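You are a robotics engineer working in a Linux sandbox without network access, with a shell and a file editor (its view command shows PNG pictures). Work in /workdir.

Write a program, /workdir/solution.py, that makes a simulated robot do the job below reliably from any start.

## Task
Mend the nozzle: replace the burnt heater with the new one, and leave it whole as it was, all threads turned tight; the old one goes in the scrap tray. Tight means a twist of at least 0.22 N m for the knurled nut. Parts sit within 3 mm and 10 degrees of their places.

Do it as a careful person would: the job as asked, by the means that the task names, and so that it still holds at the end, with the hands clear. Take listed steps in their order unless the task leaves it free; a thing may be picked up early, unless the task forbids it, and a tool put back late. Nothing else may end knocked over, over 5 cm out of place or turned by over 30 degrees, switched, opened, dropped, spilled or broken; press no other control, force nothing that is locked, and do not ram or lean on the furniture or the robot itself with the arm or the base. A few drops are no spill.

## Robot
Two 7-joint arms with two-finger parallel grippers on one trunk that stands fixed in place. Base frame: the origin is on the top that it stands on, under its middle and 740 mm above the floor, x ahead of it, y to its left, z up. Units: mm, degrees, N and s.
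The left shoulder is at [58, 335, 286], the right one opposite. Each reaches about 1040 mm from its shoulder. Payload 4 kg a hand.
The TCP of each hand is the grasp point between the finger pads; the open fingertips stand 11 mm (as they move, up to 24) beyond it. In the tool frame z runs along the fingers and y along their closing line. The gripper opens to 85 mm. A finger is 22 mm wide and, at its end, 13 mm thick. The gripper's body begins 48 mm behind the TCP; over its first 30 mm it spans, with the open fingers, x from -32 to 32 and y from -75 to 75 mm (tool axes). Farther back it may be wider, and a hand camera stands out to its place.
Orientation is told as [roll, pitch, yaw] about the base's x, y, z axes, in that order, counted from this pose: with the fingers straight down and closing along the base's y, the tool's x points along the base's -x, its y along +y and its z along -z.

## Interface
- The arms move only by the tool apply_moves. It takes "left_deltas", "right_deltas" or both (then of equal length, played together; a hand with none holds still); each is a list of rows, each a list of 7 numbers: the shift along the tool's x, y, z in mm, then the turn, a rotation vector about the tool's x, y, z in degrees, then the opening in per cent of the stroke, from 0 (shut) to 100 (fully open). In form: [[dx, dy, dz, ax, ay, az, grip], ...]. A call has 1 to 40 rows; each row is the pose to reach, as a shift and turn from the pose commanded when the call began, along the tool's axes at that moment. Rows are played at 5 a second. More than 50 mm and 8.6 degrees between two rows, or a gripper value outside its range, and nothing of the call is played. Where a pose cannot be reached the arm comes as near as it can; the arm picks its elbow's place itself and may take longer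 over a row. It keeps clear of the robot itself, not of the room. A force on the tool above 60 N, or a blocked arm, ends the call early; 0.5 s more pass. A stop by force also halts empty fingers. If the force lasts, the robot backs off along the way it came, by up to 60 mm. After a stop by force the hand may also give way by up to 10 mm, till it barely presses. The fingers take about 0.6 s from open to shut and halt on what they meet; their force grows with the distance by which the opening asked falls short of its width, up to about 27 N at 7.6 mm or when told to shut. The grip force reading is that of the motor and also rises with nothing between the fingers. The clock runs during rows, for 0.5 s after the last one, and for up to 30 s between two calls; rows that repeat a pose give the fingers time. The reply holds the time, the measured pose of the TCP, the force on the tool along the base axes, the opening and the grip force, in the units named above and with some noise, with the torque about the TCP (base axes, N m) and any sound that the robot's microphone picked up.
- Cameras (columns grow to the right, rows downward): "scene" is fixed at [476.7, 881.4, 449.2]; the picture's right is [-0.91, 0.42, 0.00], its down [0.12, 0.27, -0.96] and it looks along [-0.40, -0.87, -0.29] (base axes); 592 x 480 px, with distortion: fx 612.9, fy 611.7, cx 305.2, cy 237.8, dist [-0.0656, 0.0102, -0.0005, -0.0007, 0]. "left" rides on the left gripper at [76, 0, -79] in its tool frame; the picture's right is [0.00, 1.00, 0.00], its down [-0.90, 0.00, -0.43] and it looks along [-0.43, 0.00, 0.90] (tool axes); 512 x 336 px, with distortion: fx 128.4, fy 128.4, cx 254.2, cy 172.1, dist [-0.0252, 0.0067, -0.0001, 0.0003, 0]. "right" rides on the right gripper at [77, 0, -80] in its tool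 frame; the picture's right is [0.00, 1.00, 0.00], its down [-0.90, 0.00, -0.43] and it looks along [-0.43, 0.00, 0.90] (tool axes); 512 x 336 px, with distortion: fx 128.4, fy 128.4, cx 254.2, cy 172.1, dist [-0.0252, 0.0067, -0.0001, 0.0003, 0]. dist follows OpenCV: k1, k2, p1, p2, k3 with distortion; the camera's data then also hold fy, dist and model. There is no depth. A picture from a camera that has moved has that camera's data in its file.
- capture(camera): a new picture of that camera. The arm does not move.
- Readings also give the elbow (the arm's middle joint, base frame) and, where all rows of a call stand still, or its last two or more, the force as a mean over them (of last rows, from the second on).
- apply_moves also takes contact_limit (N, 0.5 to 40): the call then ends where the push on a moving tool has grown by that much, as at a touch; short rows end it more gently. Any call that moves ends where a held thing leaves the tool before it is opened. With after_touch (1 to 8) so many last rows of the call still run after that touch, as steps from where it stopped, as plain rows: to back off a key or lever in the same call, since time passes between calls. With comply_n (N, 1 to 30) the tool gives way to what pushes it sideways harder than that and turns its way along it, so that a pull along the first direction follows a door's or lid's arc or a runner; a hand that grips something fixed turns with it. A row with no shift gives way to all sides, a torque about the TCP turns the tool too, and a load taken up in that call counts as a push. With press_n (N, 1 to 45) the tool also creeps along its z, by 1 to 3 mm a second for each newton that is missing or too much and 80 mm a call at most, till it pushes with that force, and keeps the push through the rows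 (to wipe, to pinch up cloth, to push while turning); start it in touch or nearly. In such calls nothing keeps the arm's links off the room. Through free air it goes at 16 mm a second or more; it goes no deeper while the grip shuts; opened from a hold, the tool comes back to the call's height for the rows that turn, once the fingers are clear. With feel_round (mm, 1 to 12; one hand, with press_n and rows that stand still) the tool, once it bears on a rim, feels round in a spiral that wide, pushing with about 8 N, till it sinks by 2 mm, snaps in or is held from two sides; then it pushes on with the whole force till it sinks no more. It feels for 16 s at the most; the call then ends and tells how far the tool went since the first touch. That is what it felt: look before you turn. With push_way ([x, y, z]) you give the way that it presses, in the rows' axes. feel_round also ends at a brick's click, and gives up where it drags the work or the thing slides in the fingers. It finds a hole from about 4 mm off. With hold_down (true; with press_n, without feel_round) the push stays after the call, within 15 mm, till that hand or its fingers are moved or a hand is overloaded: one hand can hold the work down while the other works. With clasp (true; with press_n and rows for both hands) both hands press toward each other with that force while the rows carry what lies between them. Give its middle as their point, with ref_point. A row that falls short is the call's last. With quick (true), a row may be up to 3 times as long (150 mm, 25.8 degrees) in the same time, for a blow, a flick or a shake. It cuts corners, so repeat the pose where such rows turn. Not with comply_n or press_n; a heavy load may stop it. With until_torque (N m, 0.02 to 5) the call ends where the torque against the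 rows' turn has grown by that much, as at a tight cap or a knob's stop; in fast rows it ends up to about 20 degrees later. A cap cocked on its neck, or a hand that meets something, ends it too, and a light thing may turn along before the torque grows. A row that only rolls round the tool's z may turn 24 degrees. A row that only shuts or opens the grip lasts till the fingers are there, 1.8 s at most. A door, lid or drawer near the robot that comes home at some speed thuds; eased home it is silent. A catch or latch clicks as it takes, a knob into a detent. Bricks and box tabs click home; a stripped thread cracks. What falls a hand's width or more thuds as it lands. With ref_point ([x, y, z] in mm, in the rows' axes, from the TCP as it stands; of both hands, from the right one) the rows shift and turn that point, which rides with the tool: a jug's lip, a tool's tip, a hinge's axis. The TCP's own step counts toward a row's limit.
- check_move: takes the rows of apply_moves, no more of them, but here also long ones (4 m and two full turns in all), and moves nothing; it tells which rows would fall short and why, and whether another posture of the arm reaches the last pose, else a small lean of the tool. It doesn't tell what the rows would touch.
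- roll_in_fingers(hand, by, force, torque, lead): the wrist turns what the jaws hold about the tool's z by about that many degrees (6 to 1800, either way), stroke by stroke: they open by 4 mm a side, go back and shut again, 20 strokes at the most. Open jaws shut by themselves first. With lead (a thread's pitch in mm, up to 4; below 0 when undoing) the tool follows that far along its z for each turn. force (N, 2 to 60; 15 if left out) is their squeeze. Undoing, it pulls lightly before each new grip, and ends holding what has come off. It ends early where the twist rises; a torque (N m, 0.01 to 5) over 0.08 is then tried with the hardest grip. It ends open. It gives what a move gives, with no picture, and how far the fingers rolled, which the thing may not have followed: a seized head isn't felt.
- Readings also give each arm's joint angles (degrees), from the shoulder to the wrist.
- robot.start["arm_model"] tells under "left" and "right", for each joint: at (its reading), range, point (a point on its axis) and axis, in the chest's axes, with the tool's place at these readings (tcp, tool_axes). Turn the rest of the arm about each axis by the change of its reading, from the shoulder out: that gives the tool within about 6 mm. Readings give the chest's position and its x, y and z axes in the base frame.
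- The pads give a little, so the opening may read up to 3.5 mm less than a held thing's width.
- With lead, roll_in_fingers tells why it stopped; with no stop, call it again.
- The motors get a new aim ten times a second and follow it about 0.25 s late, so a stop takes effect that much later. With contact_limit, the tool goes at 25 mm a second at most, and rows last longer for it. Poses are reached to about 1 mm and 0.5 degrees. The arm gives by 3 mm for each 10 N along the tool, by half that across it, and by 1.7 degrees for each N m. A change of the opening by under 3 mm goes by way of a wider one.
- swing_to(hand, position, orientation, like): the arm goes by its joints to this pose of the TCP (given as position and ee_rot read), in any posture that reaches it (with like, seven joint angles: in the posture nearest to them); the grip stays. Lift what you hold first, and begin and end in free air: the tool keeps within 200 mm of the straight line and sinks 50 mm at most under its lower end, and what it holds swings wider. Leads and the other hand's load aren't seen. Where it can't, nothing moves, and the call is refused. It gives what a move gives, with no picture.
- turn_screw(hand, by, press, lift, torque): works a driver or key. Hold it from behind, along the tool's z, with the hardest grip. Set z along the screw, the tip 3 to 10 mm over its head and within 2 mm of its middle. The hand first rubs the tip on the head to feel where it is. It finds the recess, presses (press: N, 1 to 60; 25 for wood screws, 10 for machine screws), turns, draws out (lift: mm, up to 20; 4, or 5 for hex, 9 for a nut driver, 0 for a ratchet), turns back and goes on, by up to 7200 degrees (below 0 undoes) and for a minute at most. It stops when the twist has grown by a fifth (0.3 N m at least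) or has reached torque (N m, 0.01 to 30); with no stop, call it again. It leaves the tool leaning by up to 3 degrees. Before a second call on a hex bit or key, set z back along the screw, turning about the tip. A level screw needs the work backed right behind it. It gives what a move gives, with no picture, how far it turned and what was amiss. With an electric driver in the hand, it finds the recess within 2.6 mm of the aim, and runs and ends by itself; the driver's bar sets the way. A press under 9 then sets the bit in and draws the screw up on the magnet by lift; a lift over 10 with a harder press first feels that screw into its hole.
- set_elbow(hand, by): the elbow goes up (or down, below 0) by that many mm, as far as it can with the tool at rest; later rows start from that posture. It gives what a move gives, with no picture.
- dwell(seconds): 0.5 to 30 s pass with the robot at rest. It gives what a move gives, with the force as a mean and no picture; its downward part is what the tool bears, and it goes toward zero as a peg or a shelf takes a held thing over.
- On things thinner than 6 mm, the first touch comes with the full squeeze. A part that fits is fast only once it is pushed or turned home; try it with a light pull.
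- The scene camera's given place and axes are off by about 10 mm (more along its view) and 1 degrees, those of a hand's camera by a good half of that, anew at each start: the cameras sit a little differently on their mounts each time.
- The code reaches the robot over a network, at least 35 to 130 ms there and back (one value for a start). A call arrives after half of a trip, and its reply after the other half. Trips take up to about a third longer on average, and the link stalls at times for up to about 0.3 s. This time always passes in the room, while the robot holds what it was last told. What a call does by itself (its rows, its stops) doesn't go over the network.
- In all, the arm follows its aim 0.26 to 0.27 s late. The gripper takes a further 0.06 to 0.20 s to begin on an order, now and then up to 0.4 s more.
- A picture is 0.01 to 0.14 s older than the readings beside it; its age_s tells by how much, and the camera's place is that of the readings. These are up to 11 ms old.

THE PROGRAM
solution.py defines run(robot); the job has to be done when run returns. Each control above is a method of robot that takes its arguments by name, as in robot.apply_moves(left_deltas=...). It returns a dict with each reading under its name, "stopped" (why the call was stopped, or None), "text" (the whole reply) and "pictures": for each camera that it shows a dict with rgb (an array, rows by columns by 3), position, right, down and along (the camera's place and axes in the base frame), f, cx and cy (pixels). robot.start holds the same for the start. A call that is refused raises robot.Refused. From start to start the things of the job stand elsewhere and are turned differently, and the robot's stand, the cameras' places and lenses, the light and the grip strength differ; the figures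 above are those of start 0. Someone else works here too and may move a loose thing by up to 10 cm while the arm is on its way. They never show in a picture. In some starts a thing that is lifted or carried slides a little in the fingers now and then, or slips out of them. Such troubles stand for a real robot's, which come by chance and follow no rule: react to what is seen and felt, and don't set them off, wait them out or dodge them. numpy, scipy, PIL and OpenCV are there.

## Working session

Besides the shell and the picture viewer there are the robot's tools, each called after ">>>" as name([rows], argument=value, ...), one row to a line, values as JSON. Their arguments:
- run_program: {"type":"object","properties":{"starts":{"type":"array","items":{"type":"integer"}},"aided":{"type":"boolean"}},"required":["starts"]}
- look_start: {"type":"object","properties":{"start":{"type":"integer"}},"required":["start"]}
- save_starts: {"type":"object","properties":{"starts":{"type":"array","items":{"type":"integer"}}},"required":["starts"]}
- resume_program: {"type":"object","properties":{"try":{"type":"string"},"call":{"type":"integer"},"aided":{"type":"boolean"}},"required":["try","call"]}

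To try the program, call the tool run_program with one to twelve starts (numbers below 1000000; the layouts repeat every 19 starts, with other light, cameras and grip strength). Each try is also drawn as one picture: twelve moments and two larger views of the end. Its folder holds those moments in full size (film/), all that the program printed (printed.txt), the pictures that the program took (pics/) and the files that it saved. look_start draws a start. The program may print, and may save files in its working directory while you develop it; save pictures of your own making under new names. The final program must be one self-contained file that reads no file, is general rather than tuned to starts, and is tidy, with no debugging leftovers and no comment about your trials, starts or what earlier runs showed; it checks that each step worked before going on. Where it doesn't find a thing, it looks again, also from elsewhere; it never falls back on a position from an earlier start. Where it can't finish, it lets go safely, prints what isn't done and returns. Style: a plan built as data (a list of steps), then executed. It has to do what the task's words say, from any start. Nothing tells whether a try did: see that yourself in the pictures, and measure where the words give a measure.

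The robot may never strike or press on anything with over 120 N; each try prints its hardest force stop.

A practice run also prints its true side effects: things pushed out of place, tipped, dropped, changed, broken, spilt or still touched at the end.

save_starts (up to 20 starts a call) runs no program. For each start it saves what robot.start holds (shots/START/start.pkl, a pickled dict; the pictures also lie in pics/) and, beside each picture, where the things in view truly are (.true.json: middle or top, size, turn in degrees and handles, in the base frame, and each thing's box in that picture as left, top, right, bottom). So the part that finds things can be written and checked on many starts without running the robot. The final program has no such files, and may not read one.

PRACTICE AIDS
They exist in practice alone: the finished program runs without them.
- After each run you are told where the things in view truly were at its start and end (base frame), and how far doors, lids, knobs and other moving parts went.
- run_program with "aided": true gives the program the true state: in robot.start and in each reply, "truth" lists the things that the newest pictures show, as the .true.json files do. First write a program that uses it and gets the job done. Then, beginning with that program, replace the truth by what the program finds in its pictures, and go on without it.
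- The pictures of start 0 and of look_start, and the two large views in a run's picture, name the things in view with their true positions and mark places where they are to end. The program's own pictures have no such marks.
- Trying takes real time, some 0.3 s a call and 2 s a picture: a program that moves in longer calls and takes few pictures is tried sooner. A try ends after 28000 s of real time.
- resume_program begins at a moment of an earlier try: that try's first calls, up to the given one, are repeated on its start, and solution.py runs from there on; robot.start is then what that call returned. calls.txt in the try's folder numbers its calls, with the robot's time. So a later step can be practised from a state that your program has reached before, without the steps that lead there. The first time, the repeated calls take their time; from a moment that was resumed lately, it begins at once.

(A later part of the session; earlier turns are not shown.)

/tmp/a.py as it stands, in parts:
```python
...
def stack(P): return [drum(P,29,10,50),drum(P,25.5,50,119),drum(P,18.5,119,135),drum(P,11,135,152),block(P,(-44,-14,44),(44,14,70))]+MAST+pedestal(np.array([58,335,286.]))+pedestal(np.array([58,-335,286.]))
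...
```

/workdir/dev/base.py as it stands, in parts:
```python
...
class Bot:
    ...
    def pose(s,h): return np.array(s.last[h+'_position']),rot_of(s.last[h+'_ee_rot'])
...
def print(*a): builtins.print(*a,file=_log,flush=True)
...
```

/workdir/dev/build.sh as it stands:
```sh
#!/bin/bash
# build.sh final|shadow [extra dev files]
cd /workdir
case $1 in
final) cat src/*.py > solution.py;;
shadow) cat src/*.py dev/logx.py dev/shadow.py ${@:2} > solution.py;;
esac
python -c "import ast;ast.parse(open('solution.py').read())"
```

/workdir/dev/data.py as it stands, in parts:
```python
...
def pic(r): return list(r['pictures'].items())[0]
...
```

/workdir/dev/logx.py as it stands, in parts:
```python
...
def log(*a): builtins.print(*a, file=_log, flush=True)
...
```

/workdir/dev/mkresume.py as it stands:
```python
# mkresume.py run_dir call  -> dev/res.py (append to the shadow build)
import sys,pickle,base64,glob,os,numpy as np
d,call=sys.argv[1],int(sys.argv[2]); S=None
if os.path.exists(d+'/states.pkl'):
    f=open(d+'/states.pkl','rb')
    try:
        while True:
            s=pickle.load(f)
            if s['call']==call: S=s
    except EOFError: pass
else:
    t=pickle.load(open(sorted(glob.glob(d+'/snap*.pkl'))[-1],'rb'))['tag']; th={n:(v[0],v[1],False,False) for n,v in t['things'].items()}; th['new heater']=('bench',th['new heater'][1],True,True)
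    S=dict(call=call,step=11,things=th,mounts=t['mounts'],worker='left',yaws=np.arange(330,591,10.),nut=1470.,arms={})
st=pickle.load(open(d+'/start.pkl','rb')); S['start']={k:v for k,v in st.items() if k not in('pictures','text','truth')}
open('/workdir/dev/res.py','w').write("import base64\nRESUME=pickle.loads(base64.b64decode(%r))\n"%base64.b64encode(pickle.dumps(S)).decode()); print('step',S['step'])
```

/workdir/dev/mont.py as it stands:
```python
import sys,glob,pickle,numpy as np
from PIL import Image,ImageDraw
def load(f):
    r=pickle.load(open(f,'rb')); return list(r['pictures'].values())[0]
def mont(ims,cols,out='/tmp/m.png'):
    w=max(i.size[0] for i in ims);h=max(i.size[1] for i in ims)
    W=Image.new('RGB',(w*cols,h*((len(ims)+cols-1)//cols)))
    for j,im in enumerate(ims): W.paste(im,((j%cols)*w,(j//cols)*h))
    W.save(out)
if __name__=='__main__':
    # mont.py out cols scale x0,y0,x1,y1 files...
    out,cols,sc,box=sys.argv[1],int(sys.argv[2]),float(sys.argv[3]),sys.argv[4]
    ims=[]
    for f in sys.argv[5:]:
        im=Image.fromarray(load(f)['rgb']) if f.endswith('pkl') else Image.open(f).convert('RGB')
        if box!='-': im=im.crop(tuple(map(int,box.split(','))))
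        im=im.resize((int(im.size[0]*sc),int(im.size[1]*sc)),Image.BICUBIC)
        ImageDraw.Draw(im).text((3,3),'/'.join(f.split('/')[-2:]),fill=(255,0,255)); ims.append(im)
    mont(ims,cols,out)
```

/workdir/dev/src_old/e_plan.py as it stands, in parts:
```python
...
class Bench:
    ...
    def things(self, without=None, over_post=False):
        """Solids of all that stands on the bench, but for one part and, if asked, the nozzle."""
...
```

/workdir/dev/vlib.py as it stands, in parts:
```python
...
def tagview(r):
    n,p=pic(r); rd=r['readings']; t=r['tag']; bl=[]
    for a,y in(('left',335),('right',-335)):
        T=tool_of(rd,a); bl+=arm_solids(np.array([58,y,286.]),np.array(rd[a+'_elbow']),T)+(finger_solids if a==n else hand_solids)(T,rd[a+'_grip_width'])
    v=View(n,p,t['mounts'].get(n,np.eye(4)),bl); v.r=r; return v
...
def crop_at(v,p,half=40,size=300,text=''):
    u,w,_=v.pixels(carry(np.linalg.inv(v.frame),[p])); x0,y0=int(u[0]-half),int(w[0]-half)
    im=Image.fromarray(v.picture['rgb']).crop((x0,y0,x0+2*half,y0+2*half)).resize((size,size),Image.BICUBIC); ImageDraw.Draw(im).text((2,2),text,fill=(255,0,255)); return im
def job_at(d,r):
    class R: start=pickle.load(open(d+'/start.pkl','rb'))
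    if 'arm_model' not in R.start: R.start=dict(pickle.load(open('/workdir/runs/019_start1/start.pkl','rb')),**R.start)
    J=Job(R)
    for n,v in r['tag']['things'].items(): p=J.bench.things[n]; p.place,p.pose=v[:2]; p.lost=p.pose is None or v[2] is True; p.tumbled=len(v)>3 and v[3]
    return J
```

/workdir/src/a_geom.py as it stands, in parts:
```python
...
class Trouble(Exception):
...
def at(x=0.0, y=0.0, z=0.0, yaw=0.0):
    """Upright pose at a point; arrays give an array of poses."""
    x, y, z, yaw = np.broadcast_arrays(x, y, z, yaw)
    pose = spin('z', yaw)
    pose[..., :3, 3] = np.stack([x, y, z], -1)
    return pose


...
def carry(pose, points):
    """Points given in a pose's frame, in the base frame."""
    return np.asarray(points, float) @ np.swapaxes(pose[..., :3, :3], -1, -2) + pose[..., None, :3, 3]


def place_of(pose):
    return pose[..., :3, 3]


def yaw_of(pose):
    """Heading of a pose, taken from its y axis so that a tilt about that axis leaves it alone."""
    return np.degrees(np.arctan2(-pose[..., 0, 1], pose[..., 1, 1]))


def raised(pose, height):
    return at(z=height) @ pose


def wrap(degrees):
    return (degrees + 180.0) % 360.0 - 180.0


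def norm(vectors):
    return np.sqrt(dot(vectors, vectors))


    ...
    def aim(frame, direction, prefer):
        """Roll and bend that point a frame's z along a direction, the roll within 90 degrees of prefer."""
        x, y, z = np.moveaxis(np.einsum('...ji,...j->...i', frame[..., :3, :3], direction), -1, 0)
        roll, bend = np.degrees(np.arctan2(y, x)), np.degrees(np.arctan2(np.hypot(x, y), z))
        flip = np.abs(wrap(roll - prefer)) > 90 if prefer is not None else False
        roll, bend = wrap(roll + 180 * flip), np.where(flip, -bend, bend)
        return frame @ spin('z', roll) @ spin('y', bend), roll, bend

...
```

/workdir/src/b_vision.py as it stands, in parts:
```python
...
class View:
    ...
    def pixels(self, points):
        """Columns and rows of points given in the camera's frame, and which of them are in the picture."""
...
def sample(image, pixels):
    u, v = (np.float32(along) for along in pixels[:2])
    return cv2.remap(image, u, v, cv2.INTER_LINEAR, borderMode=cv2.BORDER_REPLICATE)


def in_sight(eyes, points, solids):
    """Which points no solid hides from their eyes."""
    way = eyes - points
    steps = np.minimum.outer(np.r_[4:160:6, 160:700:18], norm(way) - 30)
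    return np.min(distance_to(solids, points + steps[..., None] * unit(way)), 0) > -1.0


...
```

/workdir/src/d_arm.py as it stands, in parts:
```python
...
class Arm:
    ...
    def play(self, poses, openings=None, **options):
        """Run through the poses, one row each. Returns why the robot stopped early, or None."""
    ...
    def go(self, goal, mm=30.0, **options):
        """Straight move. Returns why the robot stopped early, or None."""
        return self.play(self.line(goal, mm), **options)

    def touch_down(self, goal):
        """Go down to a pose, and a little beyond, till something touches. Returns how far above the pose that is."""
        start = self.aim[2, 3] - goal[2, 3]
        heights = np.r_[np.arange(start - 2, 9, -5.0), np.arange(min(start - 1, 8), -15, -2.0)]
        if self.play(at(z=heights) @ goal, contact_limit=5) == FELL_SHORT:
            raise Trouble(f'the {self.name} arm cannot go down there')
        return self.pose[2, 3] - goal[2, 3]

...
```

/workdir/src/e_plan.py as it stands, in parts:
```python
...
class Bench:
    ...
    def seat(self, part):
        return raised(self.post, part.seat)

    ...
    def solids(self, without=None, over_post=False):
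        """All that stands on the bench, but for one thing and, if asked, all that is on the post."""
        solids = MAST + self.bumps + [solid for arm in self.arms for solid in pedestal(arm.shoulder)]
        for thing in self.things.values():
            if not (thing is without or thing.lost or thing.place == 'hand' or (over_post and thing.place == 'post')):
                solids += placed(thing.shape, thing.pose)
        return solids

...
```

```bash
cd /workdir && cp -r src dev/src_v4 && python dev/mkresume.py runs/029_start200 127 && cat > dev/p4.py <<'EOF'
def prelude(J):
    B=J.bench; a=B.worker; p=a.part; seat=B.seat(p)
    def tool(dyaw,dx=0,dy=0): return at(dx,dy)@seat@at(yaw=dyaw)@np.linalg.inv(a.hold)
    def rel(): return 'above %.1f yaw %.1f xy %s'%(a.pose[2,3]-tool(0)[2,3],wrap(yaw_of(a.pose)-yaw_of(tool(0))),place_of(a.pose-tool(0))[:2])
    # feel_round on the shoulder of the post
    for dx,dy in((3,0),(-2,2.5)):
        a.go(raised(tool(0,dx,dy),70),10); ab=a.touch_down(tool(0,dx,dy)); log('TRY',dx,dy,rel())
        if ab>26:
            t0=a.readings['time_s']; why=a.play([a.aim]*3,press_n=4,feel_round=4); a.aim=a.pose
            log('FEEL dt %.1f'%(a.readings['time_s']-t0),rel(),why)
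        a.go(raised(a.aim,70-(a.aim[2,3]-tool(0)[2,3])),10)
    a.go(raised(tool(0),70),10); ab=a.touch_down(tool(0))
    if ab>26: a.play([a.aim]*3,press_n=4,feel_round=4); a.aim=a.pose
    d=place_of(a.pose-tool(0))[:2]; log('CENTRE',d,rel())
    for start,way,press,tq,step in((-8,1,3,.15,1),(16,-1,3,.15,1),(-8,1,3,.25,1),(16,-1,5,.25,1),(-8,1,5,.25,1.5),(16,-1,2,.2,.7)):
        a.go(raised(a.aim,18-(a.aim[2,3]-tool(0)[2,3])),10); a.go(raised(tool(start,*d),18)); a.touch_down(tool(start,*d)); log('START',start,press,tq,step,rel())
        for k,w in enumerate((way,-way,way)):
            c=at(*place_of(seat)[:2]+d); t0=a.readings['time_s']
            rows=c@at(yaw=w*np.arange(0,24 if k==0 else 12,step))@np.linalg.inv(c)@a.pose
            why=a.play(rows,press_n=press,until_torque=tq); a.aim=a.pose
            log('  TURN',w,'dt %.1f'%(a.readings['time_s']-t0),rel(),(why or '')[:70])
    raise SystemExit
EOF
bash dev/build.sh shadow dev/res.py dev/p4.py
```

```text
step 11
```

>>> resume_program(try="029_start200", call=127, aided=true)

```text
start 200: the program ran to its end; ended at 426 s after 47 calls; force stops 0; side effects: nz heater is still touched; picture: runs/031_start200/film.png
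truly, at the start (base frame, mm): heater middle [178.0, 289.0, 25.0], turned -127.0 degrees; heat guard middle [80.0, 100.0, 80.0], turned 90.0 degrees; clamp ring middle [80.0, 100.0, 115.0], turned 90.0 degrees; knurled nut middle [80.0, 100.0, 126.0], turned 90.0 degrees; burnt heater middle [92.0, 100.0, 75.0], turned 90.0 degrees; scrap tray top [100.0, -180.0, 4.0], turned 87.0 degrees
truly, at the end (base frame, mm): heater middle [92.0, 100.0, 75.0], turned 88.0 degrees; heat guard middle [126.0, -20.0, 30.0], turned 109.0 degrees; clamp ring middle [151.0, 208.0, 5.0], turned 85.0 degrees; knurled nut middle [-15.0, 184.0, 8.0], turned 95.0 degrees; burnt heater middle [112.0, -181.0, 29.0], turned 94.0 degrees; scrap tray top [100.0, -180.0, 4.0], turned 87.0 degrees; leaflet middle [-221.0, 90.0, 133.0], turned 109.0 degrees; scrap tray middle [100.0, -180.0, 15.0], turned 87.0 degrees
```

```bash
cd /workdir; sed -E 's/q\[[^]]*\]//; s/the torque grew by the amount asked/TQ/' runs/031*/log.txt | cut -c1-200
```

```text
   #128 apply r t322/5 p[81.3 100.3 224.2] r[-0.1 -0.1 -25.7] F[0.8 -0.6 -1.8] T0.00 w40.2   
   #129 apply r t324/7 p[84.5 101.0 179.1] r[-0.4 0.1 -25.6] F[-2.3 -0.5 -0.8] T0.00 w40.2   
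   #130 apply r t326/10 p[85.4 101.0 165.4] r[-0.2 -0.2 -25.7] F[0.0 0.0 -1.8] T-0.04 w39.7  STOP 5: touch 
TRY 3 0 above 56.8 yaw -0.1 xy [4.2 1.6]
   #131 apply r t332/21 p[83.9 99.3 150.6] r[-0.5 0.4 -25.1] F[-0.92 -1.21 1.39] T0.03 w39.7  STOP 3: it sank and bears again or is held from two sides {'the right tool went since the first touch': [-
FEEL dt 6.0 above 42.0 yaw 0.5 xy [ 2.7 -0.1] stopped in row 3 (right hand): it sank and bears again, or is held from two sides; the commanded pose is now the measured one
   #132 apply r t333/24 p[84.9 99.6 179.0] r[-0.6 0.6 -25.1] F[-0.5 0.1 -0.7] T0.00 w39.7   
   #133 apply r t334/25 p[80.3 100.8 179.1] r[-0.2 -0.3 -25.6] F[1.9 -2.3 -1.7] T0.02 w39.7   
   #134 apply r t335/28 p[78.9 101.1 167.8] r[-0.1 0.0 -25.6] F[0.1 -0.2 -1.5] T0.01 w39.7  STOP 5: touch 
TRY -2 2.5 above 59.2 yaw -0.0 xy [-2.3  1.7]
   #135 apply r t345/45 p[80.7 100.0 117.6] r[-0.2 0.6 -26.2] F[0.73 -0.64 0.42] T0.03 w39.7   {'the right tool went since the first touch': [0.8 -1.5 -46.3]}
FEEL dt 10.3 above 9.0 yaw -0.6 xy [-0.5  0.6] the arm fell short
   #136 apply r t347/48 p[80.7 99.5 176.3] r[-0.4 0.4 -26.2] F[0.3 0.0 -1.4] T-0.03 w39.7   
   #137 apply r t348/50 p[82.0 99.3 176.7] r[-0.4 -0.1 -25.4] F[-0.3 -0.3 -2.1] T0.01 w39.7   
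   #138 apply r t352/56 p[81.0 99.6 118.1] r[-0.2 0.1 -25.4] F[-0.2 0.7 1.4] T-0.02 w39.7  STOP 14: touch 
CENTRE [-0.2  0.2] above 9.5 yaw 0.2 xy [-0.2  0.2]
   #139 apply r t352/58 p[81.0 98.9 125.8] r[0.0 0.4 -25.3] F[-0.2 3.8 -1.6] T0.03 w39.7   
   #140 apply r t354/59 p[80.9 99.1 126.2] r[-0.2 0.2 -33.5] F[-1.7 1.6 -0.8] T-0.02 w39.7   
   #141 apply r t355/62 p[80.6 99.1 118.0] r[0.0 0.1 -33.6] F[-0.5 0.9 0.2] T-0.01 w39.7  STOP 4: touch 
START -8 3 0.15 1 above 9.4 yaw -8.0 xy [-0.6 -0.3]
   #142 apply r t360/72 p[81.3 99.0 115.2] r[0.0 0.5 -11.5] F[-1.3 3.1 2.3] T-0.59 w39.7   
  TURN 1 dt 5.5 above 6.6 yaw 14.1 xy [ 0.1 -0.4] 
   #143 apply r t363/76 p[81.1 99.7 111.8] r[0.5 0.4 -16.5] F[0.5 2.7 -1.7] T0.05 w39.7  STOP 9: TQ 
  TURN -1 dt 2.4 above 3.2 yaw 9.1 xy [-0.1  0.3] stopped in row 9 (right hand): TQ; th
   #144 apply r t365/79 p[81.4 99.0 108.5] r[0.1 0.5 -11.9] F[-0.1 -0.9 -0.4] T-0.06 w39.7  STOP 7: TQ 
  TURN 1 dt 2.1 above -0.1 yaw 13.7 xy [ 0.2 -0.4] stopped in row 7 (right hand): TQ; th
   #145 apply r t366/81 p[81.4 98.9 126.6] r[0.1 0.5 -11.8] F[-0.6 1.3 -1.3] T0.00 w39.7   
   #146 apply r t367/83 p[81.1 99.4 126.0] r[0.0 0.0 -9.4] F[0.1 0.5 -1.4] T0.00 w39.7   
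   #147 apply r t368/85 p[80.8 99.9 118.2] r[0.0 0.0 -9.5] F[-0.7 -0.4 0.2] T-0.01 w39.7  STOP 4: touch 
START 16 3 0.15 1 above 9.6 yaw 16.1 xy [-0.4  0.5]
   #148 apply r t374/94 p[80.2 100.2 113.8] r[0.2 -0.1 -31.8] F[0.1 0.6 0.6] T0.35 w40.8   
  TURN -1 dt 5.4 above 5.2 yaw -6.2 xy [-1.   0.8] 
   #149 apply r t376/98 p[80.4 100.0 108.5] r[-0.2 -0.1 -26.7] F[-0.6 0.1 -1.6] T0.01 w40.8  STOP 9: TQ 
  TURN 1 dt 2.3 above -0.1 yaw -1.1 xy [-0.8  0.6] stopped in row 9 (right hand): TQ; th
   #150 apply r t378/101 p[80.1 100.1 107.8] r[0.2 0.0 -31.2] F[-0.3 0.6 -0.3] T0.05 w40.8  STOP 8: TQ 
  TURN -1 dt 2.1 above -0.8 yaw -5.6 xy [-1.1  0.7] stopped in row 8 (right hand): TQ; th
   #151 apply r t379/102 p[80.7 99.7 127.1] r[0.2 0.0 -31.3] F[-0.3 0.0 -2.2] T-0.02 w40.8   
   #152 apply r t380/104 p[80.9 100.1 126.6] r[0.1 0.1 -33.2] F[-2.1 -0.4 -0.1] T0.01 w40.8   
   #153 apply r t382/106 p[80.7 99.9 117.7] r[0.1 0.2 -33.2] F[-2.2 1.5 -1.1] T0.03 w40.8  STOP 6: touch 
START -8 3 0.25 1 above 9.1 yaw -7.6 xy [-0.5  0.5]
   #154 apply r t388/116 p[81.2 99.3 108.0] r[-0.2 0.1 -12.3] F[-0.3 0.0 -0.8] T0.00 w39.5  STOP 24: TQ 
  TURN 1 dt 6.2 above -0.6 yaw 13.3 xy [ 0.  -0.1] stopped in row 24 (right hand): TQ; t
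   #155 apply r t390/120 p[81.3 100.0 108.0] r[0.0 0.1 -17.2] F[0.0 0.4 0.5] T-0.01 w39.5  STOP 8: TQ 
  TURN -1 dt 2.2 above -0.6 yaw 8.4 xy [0.1 0.6] stopped in row 8 (right hand): TQ; th
   #156 apply r t392/124 p[81.3 99.6 106.4] r[-0.2 0.1 -12.6] F[-0.9 -0.4 0.8] T-0.03 w39.5  STOP 8: TQ 
  TURN 1 dt 2.1 above -2.2 yaw 13.0 xy [0.1 0.2] stopped in row 8 (right hand): TQ; th
   #157 apply r t393/126 p[80.9 100.6 127.2] r[-0.2 0.0 -12.5] F[-0.2 -0.6 -1.3] T0.03 w39.5   
   #158 apply r t394/127 p[80.6 100.5 127.4] r[-0.3 0.0 -9.6] F[0.3 0.3 -0.6] T0.00 w39.5   
   #159 apply r t396/130 p[81.4 100.1 116.6] r[-0.2 0.0 -9.7] F[-0.8 -0.2 1.6] T-0.02 w39.5  STOP 5: touch 
START 16 5 0.25 1 above 8.0 yaw 15.9 xy [0.2 0.7]
   #160 apply r t399/136 p[81.2 100.1 107.0] r[0.0 0.2 -18.1] F[0.5 1.1 1.1] T0.16 w39.5  STOP 12: TQ 
  TURN -1 dt 3.3 above -1.6 yaw 7.5 xy [0.  0.7] stopped in row 12 (right hand): TQ; t
   #161 apply r t401/140 p[81.4 99.2 106.5] r[-0.2 0.2 -13.1] F[-1.4 -1.2 0.5] T0.00 w39.5  STOP 8: TQ 
  TURN 1 dt 2.3 above -2.1 yaw 12.5 xy [ 0.2 -0.2] stopped in row 8 (right hand): TQ; th
   #162 apply r t403/144 p[81.2 99.9 106.3] r[-0.1 0.2 -17.4] F[-0.6 -0.5 0.0] T0.01 w39.5  STOP 8: TQ 
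  TURN -1 dt 2.0 above -2.3 yaw 8.2 xy [0.  0.5] stopped in row 8 (right hand): TQ; th
   #163 apply r t404/146 p[81.5 99.3 127.3] r[0.0 0.2 -17.4] F[-0.3 -0.3 -0.9] T-0.02 w39.5   
   #164 apply r t406/148 p[80.8 100.2 126.6] r[-0.2 0.1 -33.5] F[0.5 -1.0 -1.8] T0.02 w39.5   
   #165 apply r t407/150 p[81.0 99.8 116.4] r[-0.1 0.1 -33.4] F[0.2 0.0 0.2] T0.02 w39.5  STOP 5: touch 
START -8 5 0.25 1.5 above 7.8 yaw -7.8 xy [-0.2  0.4]
   #166 apply r t411/157 p[81.4 100.1 110.3] r[-0.3 0.3 -12.8] F[0.2 0.1 -1.9] T0.01 w39.5  STOP 16: TQ 
  TURN 1 dt 3.9 above 1.7 yaw 12.8 xy [0.2 0.7] stopped in row 16 (right hand): TQ; t
   #167 apply r t413/160 p[81.6 99.7 106.3] r[0.0 0.4 -17.0] F[1.1 -0.3 1.4] T-0.02 w39.5  STOP 6: TQ 
  TURN -1 dt 1.7 above -2.3 yaw 8.6 xy [0.4 0.3] stopped in row 6 (right hand): TQ; th
   #168 apply r t414/163 p[81.4 99.4 106.0] r[-0.1 0.4 -12.3] F[-0.6 0.3 -0.2] T0.00 w39.5  STOP 6: TQ 
  TURN 1 dt 1.7 above -2.6 yaw 13.3 xy [ 0.2 -0. ] stopped in row 6 (right hand): TQ; th
   #169 apply r t416/165 p[81.7 99.5 127.0] r[-0.1 0.4 -12.3] F[-0.9 0.0 -1.6] T-0.01 w39.5   
   #170 apply r t417/167 p[81.4 99.7 126.9] r[-0.1 -0.1 -9.6] F[-0.3 0.1 -0.9] T-0.03 w39.5   
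   #171 apply r t418/170 p[81.1 99.9 115.8] r[-0.1 -0.3 -9.7] F[0.0 0.3 -0.1] T0.00 w39.5  STOP 6: touch 
START 16 2 0.2 0.7 above 7.2 yaw 15.9 xy [-0.1  0.5]
   #172 apply r t422/175 p[81.7 99.7 111.7] r[-0.1 0.3 -15.3] F[0.7 1.1 -2.8] T-0.03 w39.5  STOP 10: TQ 
  TURN -1 dt 3.3 above 3.1 yaw 10.3 xy [0.5 0.3] stopped in row 10 (right hand): TQ; t
   #173 apply r t424/179 p[81.1 99.4 106.8] r[-0.2 0.2 -12.1] F[0.7 0.2 -0.1] T-0.09 w39.5  STOP 8: TQ 
  TURN 1 dt 2.2 above -1.8 yaw 13.5 xy [-0.1 -0. ] stopped in row 8 (right hand): TQ; th
   #174 apply r t426/183 p[81.0 99.9 106.5] r[0.2 0.4 -17.0] F[0.6 1.4 1.0] T0.04 w39.5  STOP 11: TQ 
  TURN -1 dt 2.6 above -2.1 yaw 8.6 xy [-0.2  0.5] stopped in row 11 (right hand): TQ; t
```

```bash
cd /workdir
cat > dev/t.py <<'EOF'
from vlib import *
d='/workdir/runs/029_start205'
ims=[]
for f in sorted(glob.glob(d+'/snap*.pkl')):
    r=pickle.load(open(f,'rb')); t=[t for t in r['truth'] if t['name']=='heat guard']
    if not t or t[0]['tilt']<45: continue
    v=tagview(r); c=np.array(t[0]['centre']); dist=norm(place_of(v.frame)-c)
    print(f[-18:],t[0],round(dist))
    if dist<420: ims.append(crop_at(v,c,int(128/dist*110),300,'%s %d'%(f[-16:-4],dist)))
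print(len(ims))
W=Image.new('RGB',(1500,900))
for k,im in enumerate(ims[:15]): W.paste(im,(k%5*300,k//5*300))
W.save('/tmp/m.png')
EOF
export OMP_NUM_THREADS=1; python dev/t.py | cut -c1-200 | tail -50; cat dev/data.py
```

```text
5/snap046_left.pkl {'name': 'heat guard', 'centre': [38.0, 91.0, 25.0], 'size': [52.0, 52.0, 60.0], 'yaw': 79.0, 'tilt': 90, 'foot_top_z': [-12.0, 62.0]} 318
/snap047_right.pkl {'name': 'heat guard', 'centre': [38.0, 91.0, 25.0], 'size': [52.0, 52.0, 60.0], 'yaw': 79.0, 'tilt': 90, 'foot_top_z': [-12.0, 62.0]} 682
5/snap048_left.pkl {'name': 'heat guard', 'centre': [38.0, 91.0, 25.0], 'size': [52.0, 52.0, 60.0], 'yaw': 79.0, 'tilt': 90, 'foot_top_z': [-12.0, 62.0]} 348
5/snap049_left.pkl {'name': 'heat guard', 'centre': [38.0, 91.0, 25.0], 'size': [52.0, 52.0, 60.0], 'yaw': 79.0, 'tilt': 90, 'foot_top_z': [-12.0, 62.0]} 374
5/snap050_left.pkl {'name': 'heat guard', 'centre': [38.0, 91.0, 25.0], 'size': [52.0, 52.0, 60.0], 'yaw': 79.0, 'tilt': 90, 'foot_top_z': [-12.0, 62.0]} 354
5/snap051_left.pkl {'name': 'heat guard', 'centre': [38.0, 91.0, 25.0], 'size': [52.0, 52.0, 60.0], 'yaw': 79.0, 'tilt': 90, 'foot_top_z': [-12.0, 62.0]} 468
5/snap052_left.pkl {'name': 'heat guard', 'centre': [38.0, 91.0, 25.0], 'size': [52.0, 52.0, 60.0], 'yaw': 79.0, 'tilt': 90, 'foot_top_z': [-12.0, 62.0]} 469
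5/snap053_left.pkl {'name': 'heat guard', 'centre': [38.0, 91.0, 25.0], 'size': [52.0, 52.0, 60.0], 'yaw': 79.0, 'tilt': 90, 'foot_top_z': [-12.0, 62.0]} 372
5/snap054_left.pkl {'name': 'heat guard', 'centre': [38.0, 91.0, 25.0], 'size': [52.0, 52.0, 60.0], 'yaw': 79.0, 'tilt': 90, 'foot_top_z': [-12.0, 62.0]} 354
5/snap055_left.pkl {'name': 'heat guard', 'centre': [38.0, 91.0, 25.0], 'size': [52.0, 52.0, 60.0], 'yaw': 79.0, 'tilt': 90, 'foot_top_z': [-12.0, 62.0]} 557
5/snap056_left.pkl {'name': 'heat guard', 'centre': [38.0, 91.0, 25.0], 'size': [52.0, 52.0, 60.0], 'yaw': 79.0, 'tilt': 90, 'foot_top_z': [-12.0, 62.0]} 328
5/snap057_left.pkl {'name': 'heat guard', 'centre': [38.0, 91.0, 25.0], 'size': [52.0, 52.0, 60.0], 'yaw': 79.0, 'tilt': 90, 'foot_top_z': [-12.0, 62.0]} 366
5/snap058_left.pkl {'name': 'heat guard', 'centre': [38.0, 91.0, 25.0], 'size': [52.0, 52.0, 60.0], 'yaw': 79.0, 'tilt': 90, 'foot_top_z': [-12.0, 62.0]} 290
5/snap059_left.pkl {'name': 'heat guard', 'centre': [38.0, 91.0, 25.0], 'size': [52.0, 52.0, 60.0], 'yaw': 79.0, 'tilt': 90, 'foot_top_z': [-12.0, 62.0]} 445
5/snap060_left.pkl {'name': 'heat guard', 'centre': [38.0, 91.0, 25.0], 'size': [52.0, 52.0, 60.0], 'yaw': 79.0, 'tilt': 90, 'foot_top_z': [-12.0, 62.0]} 470
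5/snap061_left.pkl {'name': 'heat guard', 'centre': [38.0, 91.0, 25.0], 'size': [52.0, 52.0, 60.0], 'yaw': 79.0, 'tilt': 90, 'foot_top_z': [-12.0, 62.0]} 468
5/snap062_left.pkl {'name': 'heat guard', 'centre': [38.0, 91.0, 25.0], 'size': [52.0, 52.0, 60.0], 'yaw': 79.0, 'tilt': 90, 'foot_top_z': [-12.0, 62.0]} 468
5/snap063_left.pkl {'name': 'heat guard', 'centre': [38.0, 91.0, 25.0], 'size': [52.0, 52.0, 60.0], 'yaw': 79.0, 'tilt': 90, 'foot_top_z': [-12.0, 62.0]} 342
5/snap064_left.pkl {'name': 'heat guard', 'centre': [38.0, 91.0, 25.0], 'size': [52.0, 52.0, 60.0], 'yaw': 79.0, 'tilt': 90, 'foot_top_z': [-12.0, 62.0]} 364
5/snap065_left.pkl {'name': 'heat guard', 'centre': [38.0, 91.0, 25.0], 'size': [52.0, 52.0, 60.0], 'yaw': 79.0, 'tilt': 90, 'foot_top_z': [-12.0, 62.0]} 442
5/snap066_left.pkl {'name': 'heat guard', 'centre': [38.0, 91.0, 25.0], 'size': [52.0, 52.0, 60.0], 'yaw': 79.0, 'tilt': 90, 'foot_top_z': [-12.0, 62.0]} 335
5/snap067_left.pkl {'name': 'heat guard', 'centre': [38.0, 91.0, 25.0], 'size': [52.0, 52.0, 60.0], 'yaw': 79.0, 'tilt': 90, 'foot_top_z': [-12.0, 62.0]} 311
5/snap068_left.pkl {'name': 'heat guard', 'centre': [38.0, 91.0, 25.0], 'size': [52.0, 52.0, 60.0], 'yaw': 79.0, 'tilt': 90, 'foot_top_z': [-12.0, 62.0]} 387
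5/snap069_left.pkl {'name': 'heat guard', 'centre': [38.0, 91.0, 25.0], 'size': [52.0, 52.0, 60.0], 'yaw': 79.0, 'tilt': 90, 'foot_top_z': [-12.0, 62.0]} 333
5/snap070_left.pkl {'name': 'heat guard', 'centre': [38.0, 91.0, 25.0], 'size': [52.0, 52.0, 60.0], 'yaw': 79.0, 'tilt': 90, 'foot_top_z': [-12.0, 62.0]} 468
5/snap071_left.pkl {'name': 'heat guard', 'centre': [38.0, 91.0, 25.0], 'size': [52.0, 52.0, 60.0], 'yaw': 79.0, 'tilt': 90, 'foot_top_z': [-12.0, 62.0]} 468
5/snap072_left.pkl {'name': 'heat guard', 'centre': [38.0, 91.0, 25.0], 'size': [52.0, 52.0, 60.0], 'yaw': 79.0, 'tilt': 90, 'foot_top_z': [-12.0, 62.0]} 468
5/snap073_left.pkl {'name': 'heat guard', 'centre': [38.0, 91.0, 25.0], 'size': [52.0, 52.0, 60.0], 'yaw': 79.0, 'tilt': 90, 'foot_top_z': [-12.0, 62.0]} 343
5/snap074_left.pkl {'name': 'heat guard', 'centre': [38.0, 91.0, 25.0], 'size': [52.0, 52.0, 60.0], 'yaw': 79.0, 'tilt': 90, 'foot_top_z': [-12.0, 62.0]} 362
5/snap075_left.pkl {'name': 'heat guard', 'centre': [38.0, 91.0, 25.0], 'size': [52.0, 52.0, 60.0], 'yaw': 79.0, 'tilt': 90, 'foot_top_z': [-12.0, 62.0]} 522
5/snap076_left.pkl {'name': 'heat guard', 'centre': [38.0, 91.0, 25.0], 'size': [52.0, 52.0, 60.0], 'yaw': 79.0, 'tilt': 90, 'foot_top_z': [-12.0, 62.0]} 482
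5/snap077_left.pkl {'name': 'heat guard', 'centre': [38.0, 91.0, 25.0], 'size': [52.0, 52.0, 60.0], 'yaw': 79.0, 'tilt': 90, 'foot_top_z': [-12.0, 62.0]} 457
5/snap078_left.pkl {'name': 'heat guard', 'centre': [38.0, 91.0, 25.0], 'size': [52.0, 52.0, 60.0], 'yaw': 79.0, 'tilt': 90, 'foot_top_z': [-12.0, 62.0]} 312
5/snap079_left.pkl {'name': 'heat guard', 'centre': [38.0, 91.0, 25.0], 'size': [52.0, 52.0, 60.0], 'yaw': 79.0, 'tilt': 90, 'foot_top_z': [-12.0, 62.0]} 403
5/snap080_left.pkl {'name': 'heat guard', 'centre': [38.0, 91.0, 25.0], 'size': [52.0, 52.0, 60.0], 'yaw': 79.0, 'tilt': 90, 'foot_top_z': [-12.0, 62.0]} 364
5/snap081_left.pkl {'name': 'heat guard', 'centre': [38.0, 91.0, 25.0], 'size': [52.0, 52.0, 60.0], 'yaw': 79.0, 'tilt': 90, 'foot_top_z': [-12.0, 62.0]} 417
5/snap082_left.pkl {'name': 'heat guard', 'centre': [38.0, 91.0, 25.0], 'size': [52.0, 52.0, 60.0], 'yaw': 79.0, 'tilt': 90, 'foot_top_z': [-12.0, 62.0]} 363
5/snap083_left.pkl {'name': 'heat guard', 'centre': [38.0, 91.0, 25.0], 'size': [52.0, 52.0, 60.0], 'yaw': 79.0, 'tilt': 90, 'foot_top_z': [-12.0, 62.0]} 343
5/snap084_left.pkl {'name': 'heat guard', 'centre': [38.0, 91.0, 25.0], 'size': [52.0, 52.0, 60.0], 'yaw': 79.0, 'tilt': 90, 'foot_top_z': [-12.0, 62.0]} 378
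5/snap085_left.pkl {'name': 'heat guard', 'centre': [38.0, 91.0, 25.0], 'size': [52.0, 52.0, 60.0], 'yaw': 79.0, 'tilt': 90, 'foot_top_z': [-12.0, 62.0]} 580
5/snap086_left.pkl {'name': 'heat guard', 'centre': [38.0, 91.0, 25.0], 'size': [52.0, 52.0, 60.0], 'yaw': 79.0, 'tilt': 90, 'foot_top_z': [-12.0, 62.0]} 324
5/snap087_left.pkl {'name': 'heat guard', 'centre': [38.0, 91.0, 25.0], 'size': [52.0, 52.0, 60.0], 'yaw': 79.0, 'tilt': 90, 'foot_top_z': [-12.0, 62.0]} 400
5/snap088_left.pkl {'name': 'heat guard', 'centre': [38.0, 91.0, 25.0], 'size': [52.0, 52.0, 60.0], 'yaw': 79.0, 'tilt': 90, 'foot_top_z': [-12.0, 62.0]} 434
5/snap089_left.pkl {'name': 'heat guard', 'centre': [38.0, 91.0, 25.0], 'size': [52.0, 52.0, 60.0], 'yaw': 79.0, 'tilt': 90, 'foot_top_z': [-12.0, 62.0]} 352
5/snap090_left.pkl {'name': 'heat guard', 'centre': [38.0, 91.0, 25.0], 'size': [52.0, 52.0, 60.0], 'yaw': 79.0, 'tilt': 90, 'foot_top_z': [-12.0, 62.0]} 302
5/snap091_left.pkl {'name': 'heat guard', 'centre': [38.0, 91.0, 25.0], 'size': [52.0, 52.0, 60.0], 'yaw': 79.0, 'tilt': 90, 'foot_top_z': [-12.0, 62.0]} 304
5/snap092_left.pkl {'name': 'heat guard', 'centre': [38.0, 91.0, 25.0], 'size': [52.0, 52.0, 60.0], 'yaw': 79.0, 'tilt': 90, 'foot_top_z': [-12.0, 62.0]} 303
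5/snap093_left.pkl {'name': 'heat guard', 'centre': [38.0, 91.0, 25.0], 'size': [52.0, 52.0, 60.0], 'yaw': 79.0, 'tilt': 90, 'foot_top_z': [-12.0, 62.0]} 345
5/snap094_left.pkl {'name': 'heat guard', 'centre': [38.0, 91.0, 25.0], 'size': [52.0, 52.0, 60.0], 'yaw': 79.0, 'tilt': 90, 'foot_top_z': [-12.0, 62.0]} 377
47
import glob,pickle,os,numpy as np
SURVEY={int(d.split('start')[1]):d for p in('011','013','014') for d in glob.glob(f'/workdir/runs/{p}_start*')}
def snaps(d):
    return [(f,pickle.load(open(f,'rb'))) for f in sorted(glob.glob(d+'/snap*.pkl'))]
def pic(r): return list(r['pictures'].items())[0]
def truth(d):
    T={}
    for r in [pickle.load(open(d+'/start.pkl','rb'))]+[r for f,r in snaps(d)]:
        for t in r.get('truth',[]): T.setdefault(t['name'],t)
    return T
```

View /tmp/m.png

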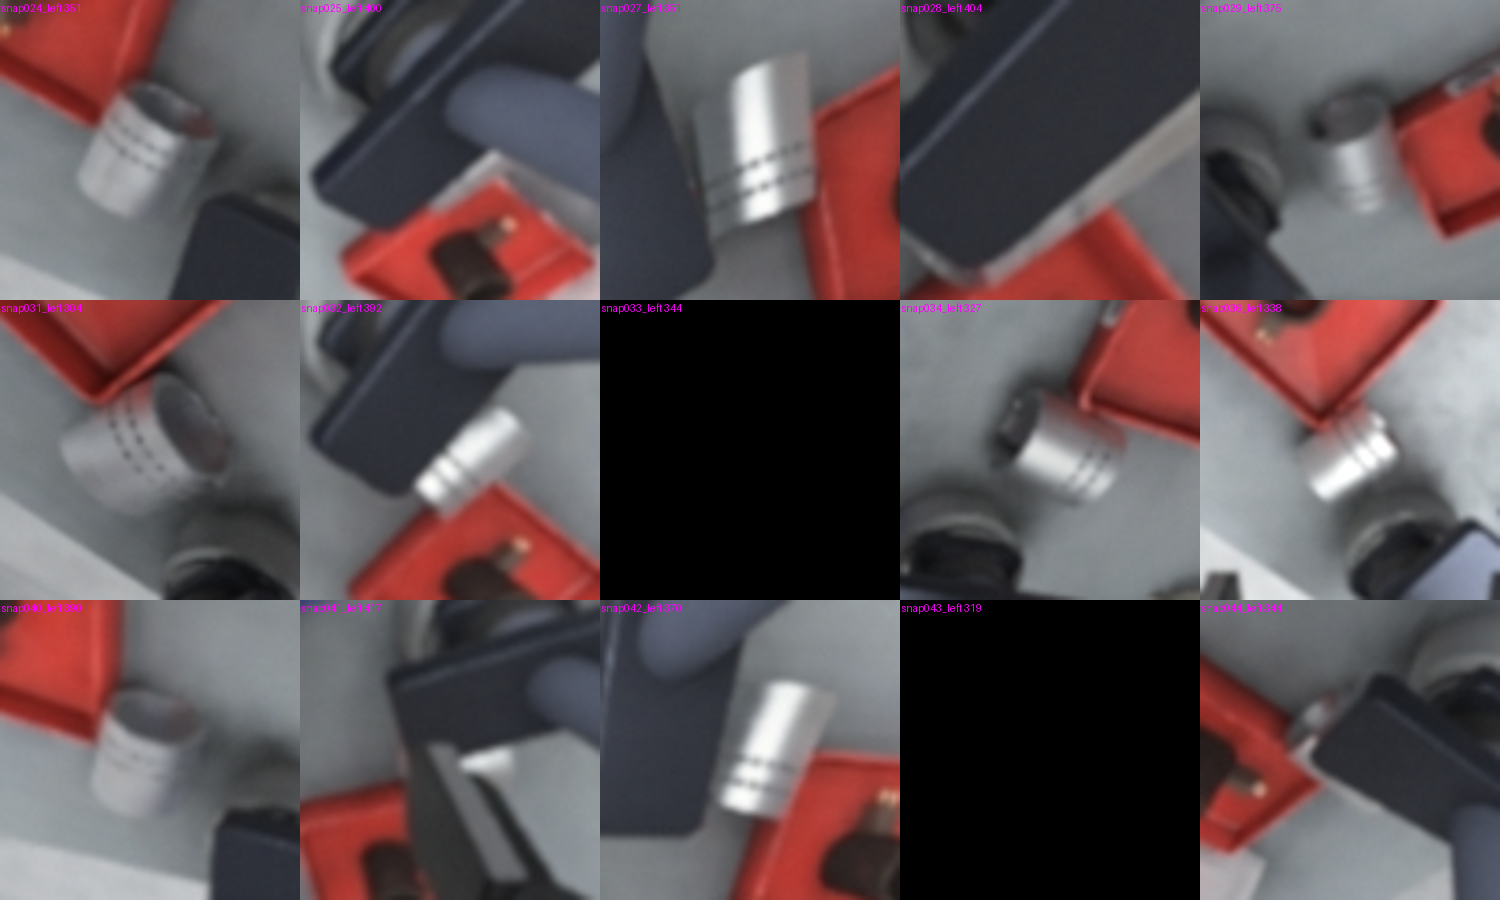

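```bash
cd /workdir && cat > dev/t.py <<'EOF'
from data import *
for d in sorted(glob.glob('/workdir/runs/0[12]*_start*')):
    seen=set()
    for f in sorted(glob.glob(d+'/snap*.pkl')):
        r=pickle.load(open(f,'rb'))
        for t in r.get('truth',[]):
            if t.get('tilt',0)>12 and t['name'] not in('leaflet',) and t['centre'][2]<45:
                k=(t['name'],round(t['tilt']/20))
                if k not in seen: seen.add(k); print(f[14:],t)
EOF
python dev/t.py; grep -h -B1 -A6 "left the tool" runs/02[6-9]*/log.txt | grep -E "left the tool|^locate" | sed -E 's/q\[[^]]*\]//' | cut -c1-220
```

```text
016_start1/snap025_left.pkl {'name': 'clamp ring', 'centre': [126.0, -295.0, 5.0], 'size': [52.0, 52.0, 9.0], 'yaw': -66.0, 'tilt': 180, 'foot_top_z': [0.0, 9.0]}
020_start1/snap000_left.pkl {'name': 'heater', 'centre': [149.0, -356.0, 16.0], 'size': [41.0, 64.0, 50.0], 'yaw': -100.0, 'tilt': 90, 'foot_top_z': [-15.0, 47.0]}
021_start1/snap000_left.pkl {'name': 'heater', 'centre': [149.0, -356.0, 16.0], 'size': [41.0, 64.0, 50.0], 'yaw': -100.0, 'tilt': 90, 'foot_top_z': [-15.0, 47.0]}
021_start1/snap006_left.pkl {'name': 'burnt heater', 'centre': [-11.0, -209.0, 16.0], 'size': [41.0, 64.0, 50.0], 'yaw': 145.0, 'tilt': 90, 'foot_top_z': [-15.0, 47.0]}
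022_start1/snap000_left.pkl {'name': 'heater', 'centre': [149.0, -356.0, 16.0], 'size': [41.0, 64.0, 50.0], 'yaw': -100.0, 'tilt': 90, 'foot_top_z': [-15.0, 47.0]}
029_start205/snap024_left.pkl {'name': 'heat guard', 'centre': [38.0, 91.0, 25.0], 'size': [52.0, 52.0, 60.0], 'yaw': 79.0, 'tilt': 90, 'foot_top_z': [-12.0, 62.0]}
   #74 apply r t210/366 p[222.1 180.5 302.8] r[0.2 -3.5 -94.6] F[2.2 -0.9 1.6] T-0.03 w0.0  STOP 7: the held thing left the tool {'heard': 'thud'}
== Trouble: the right arm did not get there: stopped in row 7 (right hand): the held thing left the tool; the commanded pose is now the measured one.
locate nut lost hand glimpse=[196.4  17.5   6.9] [0.35, 0.28, 0.26] 2.5s
locate nut lost hand glimpse=[196.4  17.5   6.9] [0.35, 0.28, 0.26] 2.3s
   #146 apply l t342/619 p[118.8 -99.7 225.3] r[-0.3 0.4 -150.2] F[0.4 -1.2 0.3] T-0.02 w0.3  STOP 11: the held thing left the tool {'head pan tilt': [0.8 71.8] 'heard': 'thud'}
== Trouble: the left arm did not get there: stopped in row 11 (left hand): the held thing left the tool; the commanded pose is now the measured one.
locate guard lost hand glimpse=None [0.25, 0.25, 0.29, 0.28] 2.3s
locate guard lost hand glimpse=None [0.18, 0.32, 0.22, 0.25] 5.1s
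   #126 apply r t328/538 p[-146.1 -78.3 111.0] r[0.2 0.1 19.9] F[-0.4 0.1 -0.8] T0.01 w0.2  STOP 8: the held thing left the tool 
== Trouble: the guard did not come up: stopped in row 8 (right hand): the held thing left the tool; the commanded pose is now the measured one.
locate guard lost hand glimpse=[-147.3  -76.3   29.4] [0.64, 0.35, 0.36] 2.2s
   #248 apply l t511/818 p[232.0 -102.4 82.9] r[0.3 1.1 150.0] F[-0.7 -0.3 -0.9] T-0.01 w0.0  STOP 7: the held thing left the tool 
== Trouble: the nut did not come up: stopped in row 7 (left hand): the held thing left the tool; the commanded pose is now the measured one.
locate nut lost hand glimpse=[ 228.3 -101.8    6.9] [0.51, 0.51, 0.3] 1.9s
   #126 apply l t334/616 p[155.1 -387.0 113.0] r[0.4 -30.2 -149.9] F[-0.2 -0.2 0.6] T0.02 w0.0  STOP 8: the held thing left the tool 
== Trouble: the new heater did not come up: stopped in row 8 (left hand): the held thing left the tool; the commanded pose is now the measured one.
locate new heater lost hand glimpse=[ 163.6 -387.7   24.4] [0.66, 0.66, 0.36] 2.4s
   #185 apply l t465/804 p[61.2 -149.8 93.1] r[0.2 0.1 30.0] F[0.4 -0.4 -0.4] T0.00 w0.0  STOP 7: the held thing left the tool 
== Trouble: the ring did not come up: stopped in row 7 (left hand): the held thing left the tool; the commanded pose is now the measured one.
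locate ring lost hand glimpse=[  72.5 -168.8    3.9] [0.59, 0.59, 0.59] 1.3s
```

```bash
cd /workdir && grep -h "^holes_shown" runs/*/log.txt | head -20; cat > dev/t.py <<'EOF'
from vlib import *
d='/workdir/runs/029_start205'
fs=sorted(glob.glob(d+'/snap*.pkl'))[24:]
rs=[pickle.load(open(f,'rb')) for f in fs[:30]]; rs=[r for r in rs if pic(r)[0]=='left']
J=job_at(d,rs[0]); g=J.bench.things['guard']; sol=J.bench.solids(g)
c=np.array([90,0,49.]); s=np.arange(-240,240,1.0); grid=c+np.stack(np.broadcast_arrays(s[None],-s[:,None],0),-1)
def ortho(v):
    px=v.pixels(carry(np.linalg.inv(v.frame),grid)); L=np.log(sample(v.rgb,px).min(-1)+0.05)
    co=grid[4::8,4::8]; vis=in_sight(place_of(v.frame),co.reshape(-1,3),sol+v.blockers).reshape(co.shape[:2])
    vis=cv2.resize(cv2.erode(vis.astype(np.float32),np.ones((3,3))),(480,480))
    w=vis*px[2]*(300/norm(grid-place_of(v.frame)))**3
    return L,w
O=[ortho(tagview(r)) for r in rs]
W=Image.new('L',(1440,960))
for k,(a,b) in enumerate([(0,1),(0,4),(4,8),(8,12),(0,10),(0,28)]):
    A=sum(L*w for L,w in O[a:b])/(sum(w for L,w in O[a:b])+1e-3)
    W.paste(Image.fromarray(np.uint8(np.clip(128+A*160,0,255))),(k%3*480,k//3*480))
W.save('/tmp/m.png')
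EOF
export OMP_NUM_THREADS=1; time python dev/t.py
```

```text
holes_shown 0.000 [-0.1  1.   0. ] 0.1s
holes_shown 0.000 [ 0.1 -1.  -0. ] 0.1s
holes_shown 0.000 [0. 0. 1.] 0.0s
holes_shown 0.000 [ 0. -0. -1.] 0.0s
holes_shown 0.000 [0. 0. 1.] 0.0s
holes_shown 0.000 [ 0. -0. -1.] 0.0s
holes_shown 0.000 [0. 0. 1.] 0.0s
holes_shown 0.000 [ 0. -0. -1.] 0.0s
holes_shown 0.000 [0. 0. 1.] 0.0s
holes_shown 0.000 [ 0. -0. -1.] 0.1s
holes_shown 0.000 [0. 0. 1.] 0.0s
holes_shown 0.000 [ 0. -0. -1.] 0.0s
holes_shown 0.018 [0. 0. 1.] 0.0s
holes_shown 0.000 [ 0. -0. -1.] 0.0s
real	0m17.124s
user	0m8.025s
sys	0m9.012s
```

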